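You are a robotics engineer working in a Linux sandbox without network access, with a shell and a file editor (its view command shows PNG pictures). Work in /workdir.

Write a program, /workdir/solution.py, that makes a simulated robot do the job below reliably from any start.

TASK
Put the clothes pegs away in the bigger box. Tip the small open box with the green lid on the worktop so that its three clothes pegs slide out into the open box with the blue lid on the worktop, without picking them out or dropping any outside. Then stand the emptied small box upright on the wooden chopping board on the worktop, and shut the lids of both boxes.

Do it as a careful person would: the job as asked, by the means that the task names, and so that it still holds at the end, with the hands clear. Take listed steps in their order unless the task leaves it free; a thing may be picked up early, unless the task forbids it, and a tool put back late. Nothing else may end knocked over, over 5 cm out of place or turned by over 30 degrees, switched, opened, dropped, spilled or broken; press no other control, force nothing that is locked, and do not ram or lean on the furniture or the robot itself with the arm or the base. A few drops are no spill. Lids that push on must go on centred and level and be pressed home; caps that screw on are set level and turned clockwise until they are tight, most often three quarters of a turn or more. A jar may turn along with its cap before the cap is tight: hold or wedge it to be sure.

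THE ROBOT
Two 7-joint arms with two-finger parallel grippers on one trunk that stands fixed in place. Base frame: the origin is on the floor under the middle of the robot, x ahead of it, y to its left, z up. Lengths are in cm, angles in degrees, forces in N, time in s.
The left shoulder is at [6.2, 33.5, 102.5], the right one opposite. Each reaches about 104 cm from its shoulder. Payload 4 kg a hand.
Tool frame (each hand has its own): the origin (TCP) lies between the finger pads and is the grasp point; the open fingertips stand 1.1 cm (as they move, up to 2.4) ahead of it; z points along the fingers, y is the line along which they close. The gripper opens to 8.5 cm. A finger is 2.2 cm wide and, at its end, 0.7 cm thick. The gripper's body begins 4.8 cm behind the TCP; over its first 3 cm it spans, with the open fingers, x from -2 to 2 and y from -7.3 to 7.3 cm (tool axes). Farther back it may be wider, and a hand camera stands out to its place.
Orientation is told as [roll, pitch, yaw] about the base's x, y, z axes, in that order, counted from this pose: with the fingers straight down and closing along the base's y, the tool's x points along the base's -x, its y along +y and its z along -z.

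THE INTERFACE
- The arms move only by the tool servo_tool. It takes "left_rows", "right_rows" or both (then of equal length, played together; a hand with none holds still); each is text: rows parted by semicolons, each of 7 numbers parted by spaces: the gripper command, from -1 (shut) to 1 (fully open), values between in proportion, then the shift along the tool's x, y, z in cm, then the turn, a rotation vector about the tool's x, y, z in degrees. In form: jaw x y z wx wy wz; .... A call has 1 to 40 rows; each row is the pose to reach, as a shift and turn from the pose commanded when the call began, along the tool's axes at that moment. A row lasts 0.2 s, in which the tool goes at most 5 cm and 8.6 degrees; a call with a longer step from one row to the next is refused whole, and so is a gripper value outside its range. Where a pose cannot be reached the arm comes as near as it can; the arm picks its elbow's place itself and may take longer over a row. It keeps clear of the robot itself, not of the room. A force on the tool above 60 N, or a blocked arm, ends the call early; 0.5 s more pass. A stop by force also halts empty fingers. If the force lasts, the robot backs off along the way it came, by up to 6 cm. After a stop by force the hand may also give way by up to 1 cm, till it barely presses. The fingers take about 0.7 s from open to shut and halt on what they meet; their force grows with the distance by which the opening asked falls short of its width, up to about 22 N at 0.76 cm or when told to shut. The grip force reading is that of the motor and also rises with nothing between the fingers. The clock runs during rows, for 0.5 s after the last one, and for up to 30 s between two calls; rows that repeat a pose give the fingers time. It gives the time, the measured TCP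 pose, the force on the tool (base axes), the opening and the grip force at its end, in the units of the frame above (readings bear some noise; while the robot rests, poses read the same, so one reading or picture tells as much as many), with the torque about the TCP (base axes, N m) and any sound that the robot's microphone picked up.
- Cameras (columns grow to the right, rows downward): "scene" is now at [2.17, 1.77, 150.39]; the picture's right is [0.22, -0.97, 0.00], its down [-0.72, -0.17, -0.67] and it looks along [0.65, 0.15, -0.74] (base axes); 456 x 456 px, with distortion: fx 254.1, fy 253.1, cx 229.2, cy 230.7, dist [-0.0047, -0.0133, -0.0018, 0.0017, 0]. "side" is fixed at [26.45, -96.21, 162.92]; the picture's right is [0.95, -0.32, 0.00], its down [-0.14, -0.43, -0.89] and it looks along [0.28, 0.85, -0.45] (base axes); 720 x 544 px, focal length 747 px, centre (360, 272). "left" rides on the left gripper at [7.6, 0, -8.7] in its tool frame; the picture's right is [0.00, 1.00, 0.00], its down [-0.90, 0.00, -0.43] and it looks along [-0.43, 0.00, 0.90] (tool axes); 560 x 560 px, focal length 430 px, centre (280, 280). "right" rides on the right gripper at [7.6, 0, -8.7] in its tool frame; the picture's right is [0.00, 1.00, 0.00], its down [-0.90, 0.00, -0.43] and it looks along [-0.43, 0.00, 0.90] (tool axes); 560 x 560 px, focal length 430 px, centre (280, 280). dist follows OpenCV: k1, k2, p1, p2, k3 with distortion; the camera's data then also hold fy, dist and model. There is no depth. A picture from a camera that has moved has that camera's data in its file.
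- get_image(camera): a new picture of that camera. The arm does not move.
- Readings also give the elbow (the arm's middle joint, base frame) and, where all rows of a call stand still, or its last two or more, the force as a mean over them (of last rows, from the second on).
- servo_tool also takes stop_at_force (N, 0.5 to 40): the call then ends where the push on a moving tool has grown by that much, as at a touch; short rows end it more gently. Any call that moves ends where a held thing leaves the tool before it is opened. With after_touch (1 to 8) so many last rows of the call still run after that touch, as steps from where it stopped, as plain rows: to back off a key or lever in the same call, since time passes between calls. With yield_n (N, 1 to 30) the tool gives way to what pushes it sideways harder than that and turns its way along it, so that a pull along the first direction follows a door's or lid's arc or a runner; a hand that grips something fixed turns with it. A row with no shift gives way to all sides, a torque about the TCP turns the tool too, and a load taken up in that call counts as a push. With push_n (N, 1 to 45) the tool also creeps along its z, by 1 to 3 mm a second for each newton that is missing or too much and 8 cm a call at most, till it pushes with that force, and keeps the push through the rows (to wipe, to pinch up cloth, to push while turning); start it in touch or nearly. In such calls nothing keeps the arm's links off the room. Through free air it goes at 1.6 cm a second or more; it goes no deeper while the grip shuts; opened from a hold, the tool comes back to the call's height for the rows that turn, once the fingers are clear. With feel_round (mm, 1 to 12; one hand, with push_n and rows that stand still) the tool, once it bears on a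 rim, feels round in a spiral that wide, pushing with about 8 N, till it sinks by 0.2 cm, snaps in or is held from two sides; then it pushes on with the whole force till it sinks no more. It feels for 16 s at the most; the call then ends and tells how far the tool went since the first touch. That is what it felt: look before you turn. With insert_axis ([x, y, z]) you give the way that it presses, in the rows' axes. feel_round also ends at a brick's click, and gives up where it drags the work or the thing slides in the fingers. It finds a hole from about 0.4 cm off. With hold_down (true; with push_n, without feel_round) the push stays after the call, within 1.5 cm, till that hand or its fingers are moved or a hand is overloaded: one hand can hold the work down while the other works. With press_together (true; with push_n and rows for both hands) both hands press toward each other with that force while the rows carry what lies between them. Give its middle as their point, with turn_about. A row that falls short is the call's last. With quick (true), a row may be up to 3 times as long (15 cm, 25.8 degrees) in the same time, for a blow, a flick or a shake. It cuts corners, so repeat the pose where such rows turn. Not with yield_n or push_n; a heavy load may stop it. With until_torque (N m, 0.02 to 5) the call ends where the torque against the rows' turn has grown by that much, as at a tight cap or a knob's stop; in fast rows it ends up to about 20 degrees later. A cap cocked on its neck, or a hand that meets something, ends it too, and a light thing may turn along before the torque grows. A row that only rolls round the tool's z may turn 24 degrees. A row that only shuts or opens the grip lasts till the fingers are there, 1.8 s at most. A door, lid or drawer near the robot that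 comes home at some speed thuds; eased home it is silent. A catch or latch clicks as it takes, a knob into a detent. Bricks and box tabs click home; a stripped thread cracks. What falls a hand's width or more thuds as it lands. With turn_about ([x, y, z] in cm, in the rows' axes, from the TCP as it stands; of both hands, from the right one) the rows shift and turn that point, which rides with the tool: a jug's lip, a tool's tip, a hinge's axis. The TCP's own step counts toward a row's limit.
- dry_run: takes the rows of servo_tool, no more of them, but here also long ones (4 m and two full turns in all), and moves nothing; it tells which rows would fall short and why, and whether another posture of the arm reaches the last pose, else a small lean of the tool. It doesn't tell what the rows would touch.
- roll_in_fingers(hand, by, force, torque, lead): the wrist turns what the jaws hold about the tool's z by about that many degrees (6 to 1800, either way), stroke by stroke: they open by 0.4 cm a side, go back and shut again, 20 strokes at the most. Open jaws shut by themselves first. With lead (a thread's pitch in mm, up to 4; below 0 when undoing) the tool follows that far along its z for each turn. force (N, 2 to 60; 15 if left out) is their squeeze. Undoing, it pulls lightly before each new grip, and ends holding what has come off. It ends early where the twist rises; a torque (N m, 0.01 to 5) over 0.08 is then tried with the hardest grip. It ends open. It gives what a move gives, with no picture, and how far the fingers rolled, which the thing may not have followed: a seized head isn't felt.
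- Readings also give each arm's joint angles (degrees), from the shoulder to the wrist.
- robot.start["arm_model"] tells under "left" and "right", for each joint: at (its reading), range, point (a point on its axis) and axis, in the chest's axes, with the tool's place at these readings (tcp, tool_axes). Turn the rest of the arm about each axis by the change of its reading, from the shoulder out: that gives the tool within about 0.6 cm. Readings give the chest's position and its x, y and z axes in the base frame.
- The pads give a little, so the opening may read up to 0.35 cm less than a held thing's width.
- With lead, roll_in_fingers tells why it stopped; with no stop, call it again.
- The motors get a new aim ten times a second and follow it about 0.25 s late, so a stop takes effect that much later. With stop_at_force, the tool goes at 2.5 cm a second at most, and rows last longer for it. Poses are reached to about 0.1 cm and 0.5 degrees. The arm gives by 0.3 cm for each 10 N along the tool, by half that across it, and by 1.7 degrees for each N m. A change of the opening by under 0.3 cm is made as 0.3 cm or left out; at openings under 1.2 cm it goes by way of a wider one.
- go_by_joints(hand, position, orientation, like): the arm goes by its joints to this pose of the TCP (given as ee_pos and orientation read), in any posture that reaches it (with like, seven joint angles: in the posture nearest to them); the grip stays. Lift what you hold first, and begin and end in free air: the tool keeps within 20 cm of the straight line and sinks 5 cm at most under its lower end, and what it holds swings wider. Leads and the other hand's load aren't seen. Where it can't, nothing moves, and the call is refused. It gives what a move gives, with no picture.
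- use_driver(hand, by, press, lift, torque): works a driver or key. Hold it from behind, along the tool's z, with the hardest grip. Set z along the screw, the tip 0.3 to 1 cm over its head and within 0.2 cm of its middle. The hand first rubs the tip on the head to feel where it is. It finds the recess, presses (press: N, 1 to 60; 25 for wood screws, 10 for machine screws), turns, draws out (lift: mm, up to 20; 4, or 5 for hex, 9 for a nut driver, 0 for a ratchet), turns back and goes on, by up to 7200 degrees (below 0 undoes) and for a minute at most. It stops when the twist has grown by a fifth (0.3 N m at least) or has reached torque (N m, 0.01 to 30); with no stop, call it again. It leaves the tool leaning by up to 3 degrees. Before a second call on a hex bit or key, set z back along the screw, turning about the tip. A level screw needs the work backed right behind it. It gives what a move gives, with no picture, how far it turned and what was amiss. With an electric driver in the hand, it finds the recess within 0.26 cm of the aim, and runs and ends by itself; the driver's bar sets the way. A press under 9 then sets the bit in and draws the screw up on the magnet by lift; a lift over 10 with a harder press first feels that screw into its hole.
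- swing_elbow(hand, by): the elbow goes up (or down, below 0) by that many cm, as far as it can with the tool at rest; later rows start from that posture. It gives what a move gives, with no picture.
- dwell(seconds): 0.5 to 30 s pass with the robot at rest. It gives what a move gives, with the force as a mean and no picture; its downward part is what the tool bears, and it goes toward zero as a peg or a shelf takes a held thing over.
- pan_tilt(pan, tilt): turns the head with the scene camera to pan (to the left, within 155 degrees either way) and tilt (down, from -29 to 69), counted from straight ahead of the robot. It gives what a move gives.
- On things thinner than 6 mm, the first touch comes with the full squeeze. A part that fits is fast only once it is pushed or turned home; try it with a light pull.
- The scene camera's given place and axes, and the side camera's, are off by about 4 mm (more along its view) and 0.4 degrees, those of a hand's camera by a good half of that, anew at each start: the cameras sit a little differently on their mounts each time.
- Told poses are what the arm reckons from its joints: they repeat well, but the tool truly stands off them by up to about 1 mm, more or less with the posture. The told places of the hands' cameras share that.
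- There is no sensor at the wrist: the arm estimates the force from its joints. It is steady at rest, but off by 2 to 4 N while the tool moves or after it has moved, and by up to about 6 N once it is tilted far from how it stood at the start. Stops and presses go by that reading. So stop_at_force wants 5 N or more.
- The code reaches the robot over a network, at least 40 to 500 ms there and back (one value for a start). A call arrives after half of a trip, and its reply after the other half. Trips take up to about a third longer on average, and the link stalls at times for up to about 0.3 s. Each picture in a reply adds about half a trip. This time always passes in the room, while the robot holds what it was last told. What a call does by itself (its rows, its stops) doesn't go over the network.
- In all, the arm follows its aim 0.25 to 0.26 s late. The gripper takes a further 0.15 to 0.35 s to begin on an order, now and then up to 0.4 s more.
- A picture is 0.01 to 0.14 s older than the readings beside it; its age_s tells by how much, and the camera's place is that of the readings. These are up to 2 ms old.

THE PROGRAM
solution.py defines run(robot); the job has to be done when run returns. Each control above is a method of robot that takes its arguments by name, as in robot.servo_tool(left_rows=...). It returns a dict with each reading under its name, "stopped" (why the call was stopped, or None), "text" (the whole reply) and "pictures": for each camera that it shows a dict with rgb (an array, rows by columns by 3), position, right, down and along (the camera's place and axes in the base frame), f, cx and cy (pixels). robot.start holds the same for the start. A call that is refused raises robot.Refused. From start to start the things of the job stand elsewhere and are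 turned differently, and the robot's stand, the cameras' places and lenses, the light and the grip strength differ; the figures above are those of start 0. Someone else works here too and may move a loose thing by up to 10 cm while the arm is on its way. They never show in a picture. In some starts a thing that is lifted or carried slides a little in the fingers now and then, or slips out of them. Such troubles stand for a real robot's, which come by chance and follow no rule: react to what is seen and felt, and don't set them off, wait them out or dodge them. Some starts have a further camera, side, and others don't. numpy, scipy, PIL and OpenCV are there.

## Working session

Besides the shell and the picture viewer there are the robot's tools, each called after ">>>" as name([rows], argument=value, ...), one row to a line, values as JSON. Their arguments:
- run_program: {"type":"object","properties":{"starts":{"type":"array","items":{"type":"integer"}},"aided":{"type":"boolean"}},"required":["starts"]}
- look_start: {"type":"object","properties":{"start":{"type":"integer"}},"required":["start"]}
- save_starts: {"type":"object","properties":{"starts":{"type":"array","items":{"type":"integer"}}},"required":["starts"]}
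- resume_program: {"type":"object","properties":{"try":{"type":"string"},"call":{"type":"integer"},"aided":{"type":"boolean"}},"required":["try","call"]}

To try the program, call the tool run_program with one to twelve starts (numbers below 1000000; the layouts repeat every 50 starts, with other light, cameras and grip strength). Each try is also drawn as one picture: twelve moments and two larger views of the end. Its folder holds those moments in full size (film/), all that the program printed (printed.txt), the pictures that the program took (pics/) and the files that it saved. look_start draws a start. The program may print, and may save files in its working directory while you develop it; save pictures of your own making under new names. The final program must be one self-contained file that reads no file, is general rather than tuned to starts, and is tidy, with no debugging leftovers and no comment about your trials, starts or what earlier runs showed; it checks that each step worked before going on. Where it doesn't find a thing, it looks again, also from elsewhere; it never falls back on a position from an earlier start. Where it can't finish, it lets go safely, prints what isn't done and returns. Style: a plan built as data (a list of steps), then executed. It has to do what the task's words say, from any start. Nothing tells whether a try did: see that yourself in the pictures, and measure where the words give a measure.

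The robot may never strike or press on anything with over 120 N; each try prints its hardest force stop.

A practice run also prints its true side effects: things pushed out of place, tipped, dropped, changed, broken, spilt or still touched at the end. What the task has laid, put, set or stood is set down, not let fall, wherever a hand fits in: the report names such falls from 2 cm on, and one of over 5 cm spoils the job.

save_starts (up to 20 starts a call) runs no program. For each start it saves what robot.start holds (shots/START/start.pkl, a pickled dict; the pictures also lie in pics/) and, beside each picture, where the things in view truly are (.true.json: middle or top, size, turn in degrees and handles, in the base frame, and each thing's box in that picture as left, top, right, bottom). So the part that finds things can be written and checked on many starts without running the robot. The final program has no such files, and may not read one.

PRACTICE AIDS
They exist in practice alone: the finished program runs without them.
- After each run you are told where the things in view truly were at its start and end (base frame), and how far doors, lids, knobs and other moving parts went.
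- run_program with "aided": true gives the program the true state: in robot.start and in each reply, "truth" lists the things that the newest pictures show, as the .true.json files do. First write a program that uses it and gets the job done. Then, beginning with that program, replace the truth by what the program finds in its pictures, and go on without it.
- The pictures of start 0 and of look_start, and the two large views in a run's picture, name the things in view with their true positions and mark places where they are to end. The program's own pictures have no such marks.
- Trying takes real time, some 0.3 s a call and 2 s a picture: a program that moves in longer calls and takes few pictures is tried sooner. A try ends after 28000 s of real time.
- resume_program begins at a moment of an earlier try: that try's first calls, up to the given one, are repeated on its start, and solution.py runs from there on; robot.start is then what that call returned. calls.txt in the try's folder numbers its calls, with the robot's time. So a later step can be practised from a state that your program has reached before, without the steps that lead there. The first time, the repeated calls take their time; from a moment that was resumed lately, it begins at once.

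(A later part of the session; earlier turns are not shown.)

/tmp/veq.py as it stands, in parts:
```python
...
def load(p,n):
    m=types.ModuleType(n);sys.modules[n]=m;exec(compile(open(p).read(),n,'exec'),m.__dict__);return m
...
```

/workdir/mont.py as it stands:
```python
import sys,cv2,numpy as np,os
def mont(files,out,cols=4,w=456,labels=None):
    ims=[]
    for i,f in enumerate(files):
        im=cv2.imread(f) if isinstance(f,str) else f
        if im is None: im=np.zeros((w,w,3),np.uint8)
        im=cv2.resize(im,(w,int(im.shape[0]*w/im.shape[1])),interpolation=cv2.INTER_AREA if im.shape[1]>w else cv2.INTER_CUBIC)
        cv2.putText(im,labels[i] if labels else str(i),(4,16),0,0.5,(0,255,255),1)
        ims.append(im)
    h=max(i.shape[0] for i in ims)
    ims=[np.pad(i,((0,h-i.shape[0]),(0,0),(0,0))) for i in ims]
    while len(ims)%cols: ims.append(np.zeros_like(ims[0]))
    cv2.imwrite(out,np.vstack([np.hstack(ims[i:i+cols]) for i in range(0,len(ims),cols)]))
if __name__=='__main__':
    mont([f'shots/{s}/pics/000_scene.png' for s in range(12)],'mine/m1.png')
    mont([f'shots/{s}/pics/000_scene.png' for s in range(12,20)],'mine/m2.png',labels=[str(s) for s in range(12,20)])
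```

View /workdir/runs/037_start42/film.png

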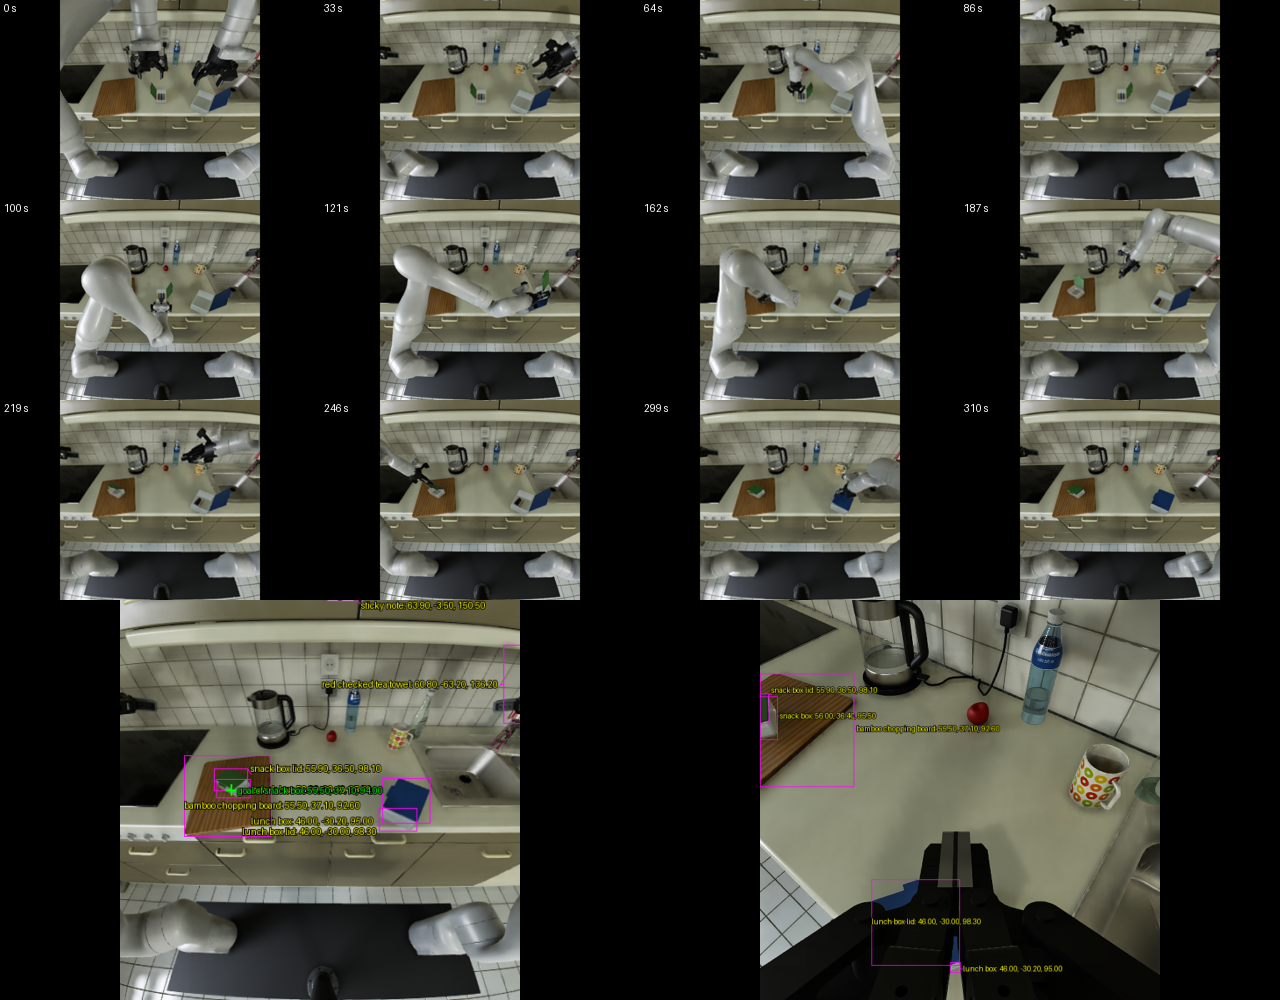

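```bash
cd /workdir; cat > pegcheck.py <<'E'
import json,cv2,numpy as np,glob
from mont import mont
L={40:(57.2,-29.3),42:(46,-30.2),46:(77.3,-15.9),48:(53.5,-16)}
S={40:('075','101'),42:('115','137'),46:('103','133'),48:('128','157')}
ims=[];lab=[]
for s,(x,y) in L.items():
    d=f'runs/037_start{s}/pics/'
    fs=sorted(glob.glob(d+'*.png'))
    last=sorted(glob.glob(d+'*_scene.png'))
    for n in S[s]:
        for off,cam in ((0,'scene'),(3,'side')):
            f=d+f'{int(n)+off:03d}_{cam}.png'
            j=json.load(open(f[:-4]+'.json'))
            p=np.array([x,y,94.])-np.array(j['position'])
            z=p@np.array(j['along']);u=j['cx']+j['f']*(p@np.array(j['right']))/z;v=j['cy']+j['f']*(p@np.array(j['down']))/z
            r=int(j['f']*14/z)
            im=cv2.imread(f);im=np.pad(im,((200,200),(200,200),(0,0)))
            ims.append(im[int(v)+200-r:int(v)+200+r,int(u)+200-r:int(u)+200+r].copy());lab.append(f'{s} {n} {cam}')
mont(ims,'mine/pegs37.png',cols=4,w=340,labels=lab)
E
python3 pegcheck.py || cat runs/037_start40/pics/075_scene.json
```

```text
(no output)
```

View /workdir/mine/pegs37.png

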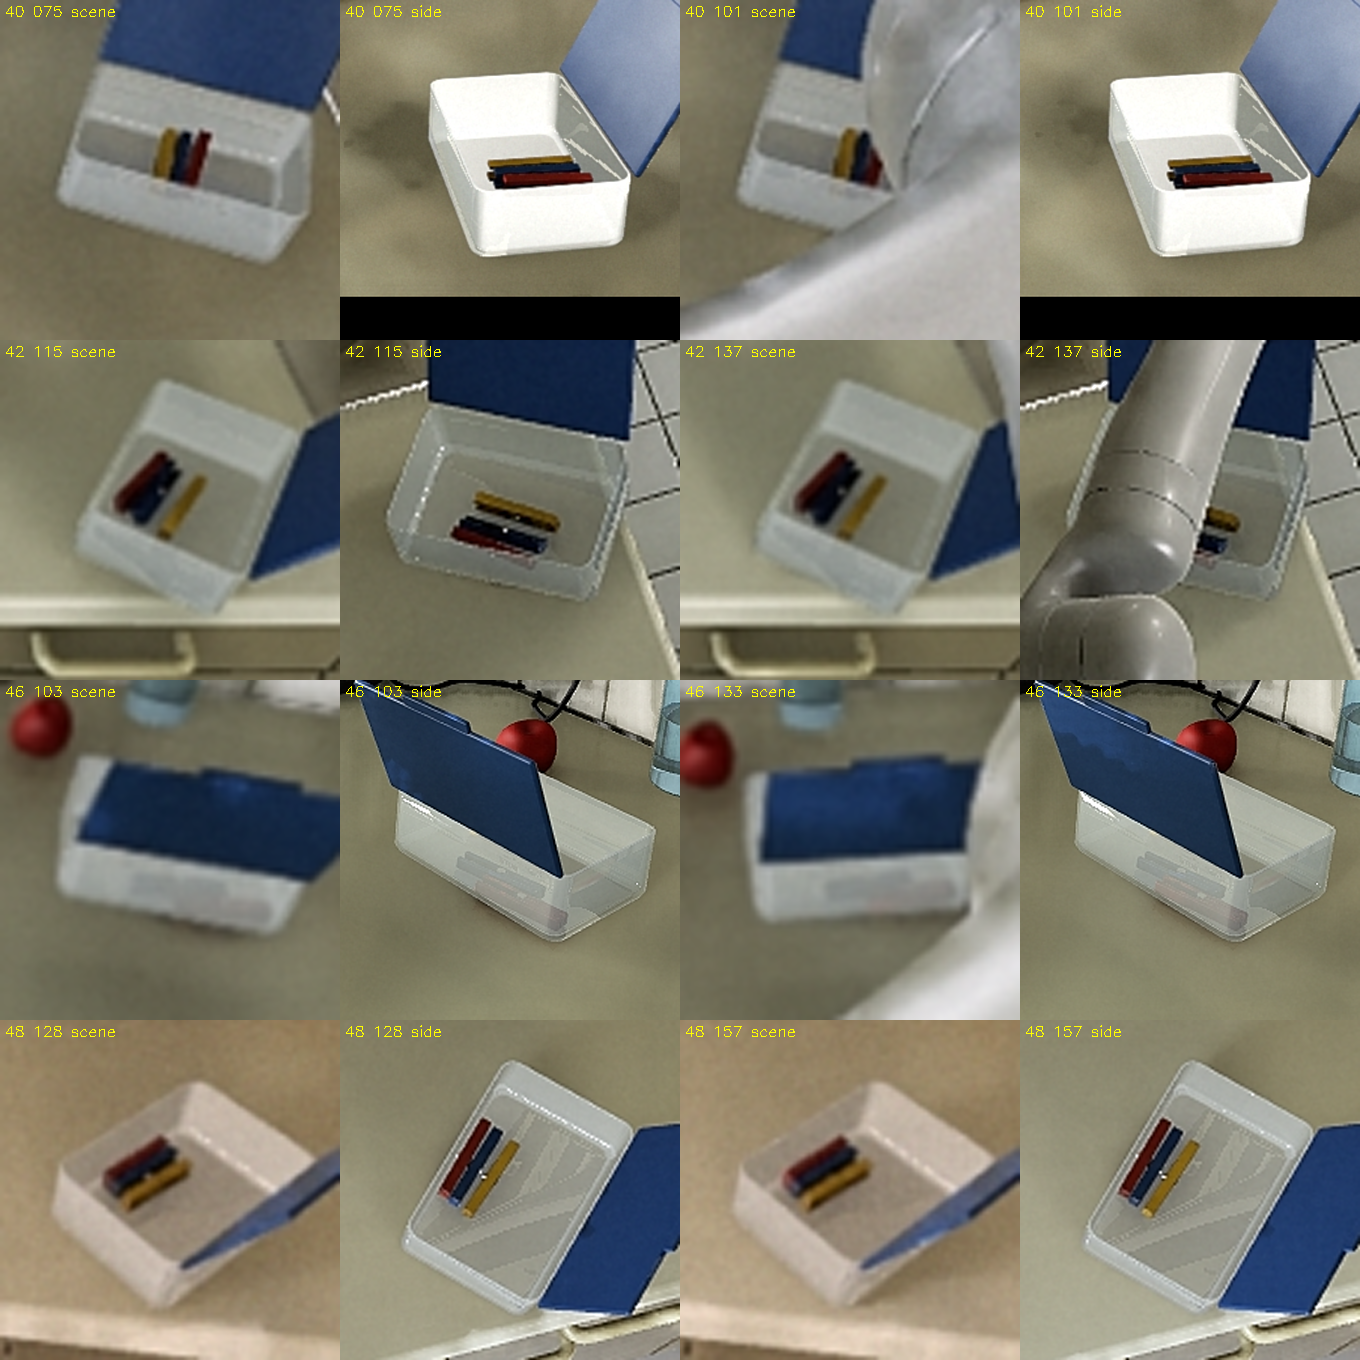

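```bash
cd /workdir; python3 - <<'E'
from mont import mont
d='runs/037_start46/pics/'
n=['079_left','082_left','084_left','095_left','097_left','105_left','195_right','196_left','200_right','201_left','205_right','206_left']
mont([d+x+'.png' for x in n],'mine/pegs46.png',cols=4,w=400,labels=n)
E
```

```text
(no output)
```

View /workdir/mine/pegs46.png

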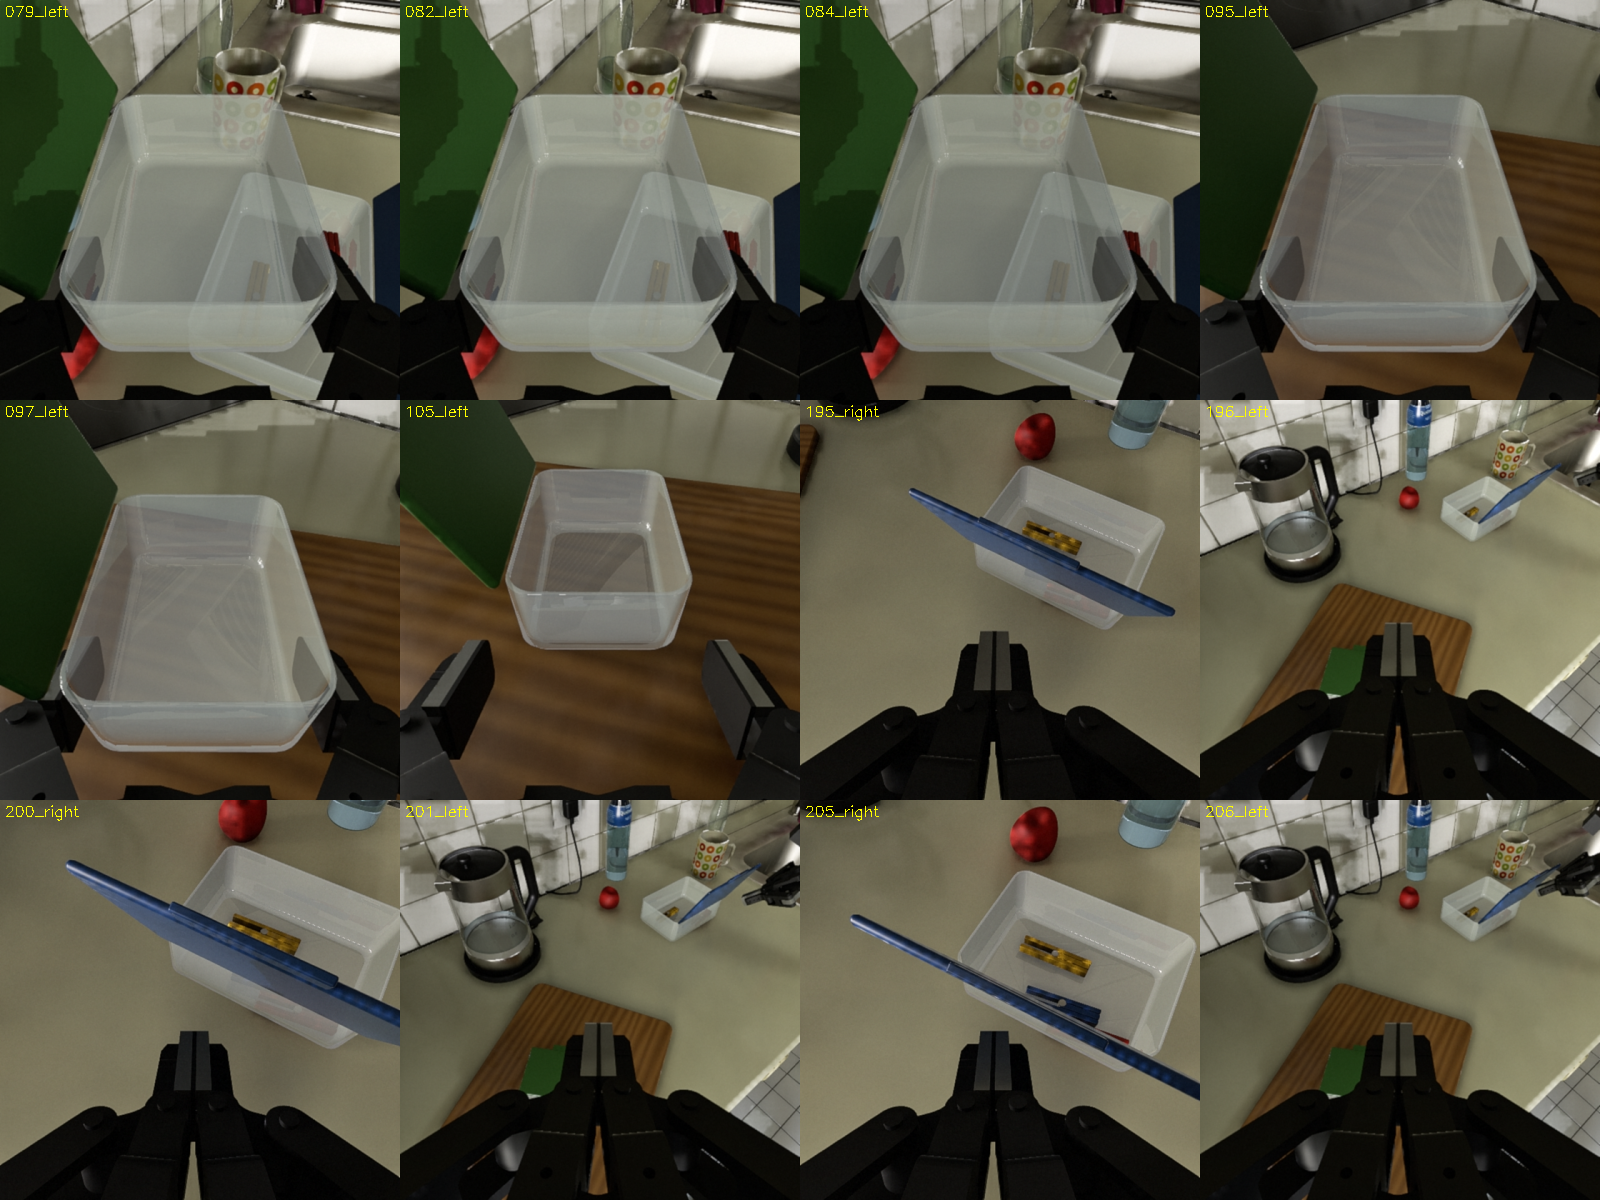

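```bash
cd /workdir; python3 - <<'E'
import numpy as np
D={41:((59.4,-24.7,153),[(60,-19.9),(58.4,-22),(57.9,-23.3)]),43:((54.6,-26,177),[(47.3,-27),(50.2,-25.3),(51.9,-25.2)]),
44:((53.9,-37.1,24),[(55.2,-41.5),(54.3,-40.5),(52.4,-37.4)]),45:((44.6,-13.1,1),[(49.3,-11.5),(48.2,-12),(47,-11.9)]),
47:((45.4,-32.2,-163),[(45.9,-33.1),(47.3,-32.6),(48.3,-32.1)]),49:((60.4,-32.1,179),[(56,-31),(60.1,-30.9),(62.1,-30.6)])}
for s,((x,y,a),P) in D.items():
    c,n=np.cos(np.radians(a)),np.sin(np.radians(a))
    q=[(round((px-x)*c+(py-y)*n,1),round(-(px-x)*n+(py-y)*c,1)) for px,py in P]
    print(s,[(float(u),float(v)) for u,v in q],all(abs(u)<8.5 and abs(v)<6 for u,v in q))
import glob
from mont import mont
mont([sorted(glob.glob(f'runs/037_start{s}/film/*.png'))[-1] for s in range(40,50)],'mine/ends37.png',cols=4,w=400,labels=[str(s) for s in range(40,50)])
E
sed -n 1,60p runs/037_start45/calls.txt | awk '{printf "%s | ", $0} END{print ""}'
grep -n "no way there" solution.py; grep -nE "open\(|pickle|truth|imwrite|\.save|TODO|DEBUG" solution.py; grep -n "print(" solution.py; tail -75 solution.py
```

```text
41 [(1.6, -4.5), (2.1, -2.0), (2.0, -0.6)] True
43 [(7.2, 1.4), (4.4, -0.5), (2.7, -0.7)] True
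44 [(-0.6, -4.5), (-1.0, -3.3), (-1.5, 0.3)] True
45 [(4.7, 1.5), (3.6, 1.0), (2.4, 1.2)] True
47 [(-0.2, 1.0), (-1.7, 0.9), (-2.8, 0.8)] True
49 [(4.4, -1.0), (0.3, -1.2), (-1.7, -1.5)] True
1 2.3 s go_by_joints | 2 4.4 s go_by_joints | 3 7.1 s go_by_joints | 4 9.1 s go_by_joints | 5 11.6 s go_by_joints | 6 13.6 s go_by_joints | 7 13.7 s get_image | 8 13.8 s get_image | 9 13.9 s get_image | 10 14.1 s get_image | 11 28.8 s go_by_joints | 12 31.5 s go_by_joints | 13 34.2 s go_by_joints | 14 36.9 s go_by_joints | 15 47.7 s go_by_joints | 16 50.7 s go_by_joints | 17 51.5 s servo_tool | 18 51.5 s get_image | 19 51.6 s get_image | 20 51.8 s get_image | 21 51.9 s get_image | 22 56.9 s servo_tool | 23 57.0 s get_image | 24 57.1 s get_image | 25 57.2 s get_image | 26 57.4 s get_image | 27 64.4 s servo_tool | 28 66.1 s servo_tool | 29 66.2 s get_image | 30 66.3 s get_image | 31 70.6 s servo_tool | 32 72.3 s servo_tool | 33 74.1 s servo_tool | 34 75.9 s servo_tool | 35 77.6 s servo_tool | 36 79.4 s servo_tool | 37 81.2 s servo_tool | 38 82.7 s servo_tool | 39 83.5 s servo_tool | 40 83.6 s get_image | 41 83.7 s get_image | 42 83.8 s get_image | 43 83.9 s get_image | 44 85.4 s get_image | 45 89.0 s servo_tool | 46 89.1 s get_image | 47 89.2 s get_image | 48 89.4 s get_image | 49 89.5 s get_image | 50 91.4 s get_image | 51 93.6 s servo_tool | 52 93.7 s get_image | 53 93.8 s get_image | 54 94.0 s get_image | 55 94.1 s get_image | 56 95.8 s get_image | 57 101.5 s servo_tool | 58 106.8 s servo_tool | 59 106.9 s get_image | 60 107.0 s get_image | 
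1686:                print(f'while letting go: {trouble}')
1687:            print('Not done: ' + '; '.join(step.text for step in undone) + '.')
1693:            print(f'{step.text}: {trouble}')
1695:    print('The pegs are in the lunch box, the small box stands on the board and both lids are shut.')
        box = getattr(self.room, which)
        arm, way = self.go_to_start(self.rank(sorted(lid_pushes(self.room, box))), f'reach the {box.colour} lid', SHUT)
        clicks = arm.clicks
        try:
            *poses, home, _ = self.close_in(arm, which, way.poses, (0, 1, 2), step=0.5, force=14)
            self.lids_touched.add(which)
            touched = arm.follow(poses[2:], step=0.5, force=14) or arm.follow([shift(z=-2.2) @ home], step=0.2, force=9)
            pressed = touched and arm.pose[2, 3] < home[2, 3] + 0.45
            setattr(self.room, which, replace(getattr(self.room, which), lid=0.0))
        finally:
            arm.follow([shift(z=4) @ arm.pose @ shift(z=-3)])
        self.park(arm)
        self.locate(which)
        if not (pressed or arm.clicks > clicks) or abs(getattr(self.room, which).lid) > 8:
            raise Setback(f'the {box.colour} lid has not shut')
        self.shut.add(which)

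    def shut_small(self):
        if self.room.small.lid > LID_PUSHABLE:
            self.turn_small_lid()
        if self.room.small.lid > LID_PUSHABLE:
            raise Setback('the green lid has not turned')
        self.push_lid('small')

    def shut_lunch(self):
        self.locate('lunch')
        self.push_lid('lunch')

    def finish(self):
        self.survey()
        self.finished = self.stood and len(self.shut) == 2


# ---------------------------------------------------------------- the plan

@dataclass(frozen=True)
class Step:
    text: str
    action: object
    done: object
    tries: int


PLAN = [
    Step('find the boxes and the board', Job.survey, lambda job: job.surveyed, 5),
    Step('take the small box', Job.take, lambda job: job.stood or job.holder is not None, 12),
    Step('tip the pegs into the lunch box', Job.pour, lambda job: job.emptied, 8),
    Step('stand the small box on the board', Job.stand, lambda job: job.stood, 6),
    Step('see that the pegs lie in the lunch box', Job.see_pegs, lambda job: job.pegs_seen, 2),
    Step('shut the small box', Job.shut_small, lambda job: 'small' in job.shut, 6),
    Step('shut the lunch box', Job.shut_lunch, lambda job: 'lunch' in job.shut, 6),
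    Step('take the hands away and check', Job.finish, lambda job: job.finished, 3),
]


def run(robot):
    """Always do the first step of the plan that is not done, until all are or one has no tries left."""
    job = Job(robot)
    tries = {step: step.tries for step in PLAN}
    while undone := [step for step in PLAN if not step.done(job)]:
        step = undone[0]
        if not tries[step]:
            try:
                job.stand_back()
            except (Setback, robot.Refused) as trouble:
                print(f'while letting go: {trouble}')
            print('Not done: ' + '; '.join(step.text for step in undone) + '.')
            return
        tries[step] -= 1
        try:
            step.action(job)
        except (Setback, robot.Refused) as trouble:
            print(f'{step.text}: {trouble}')
            job.lids_touched.update(('small', 'lunch'))
    print('The pegs are in the lunch box, the small box stands on the board and both lids are shut.')
```

View /workdir/mine/ends37.png

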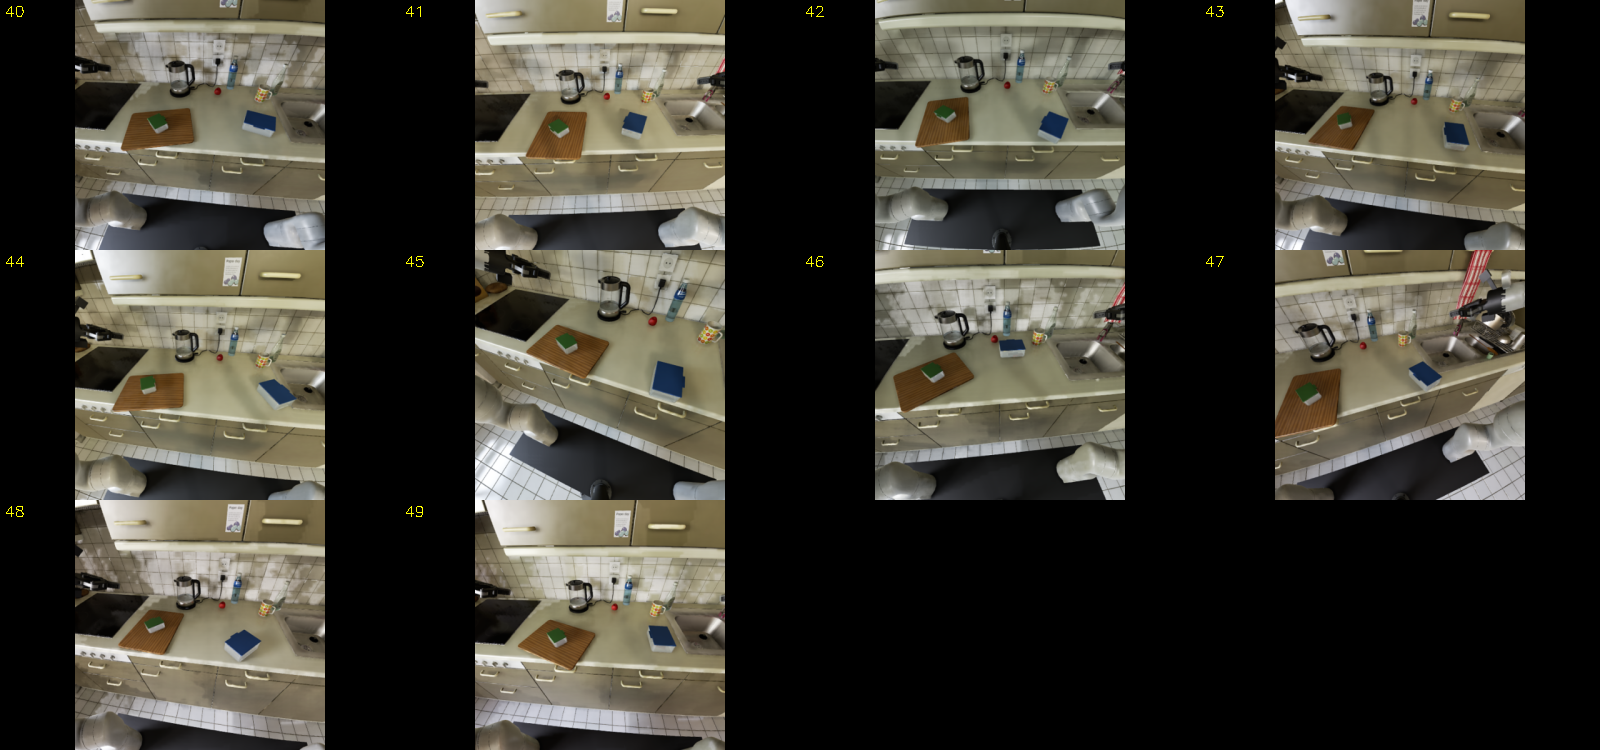

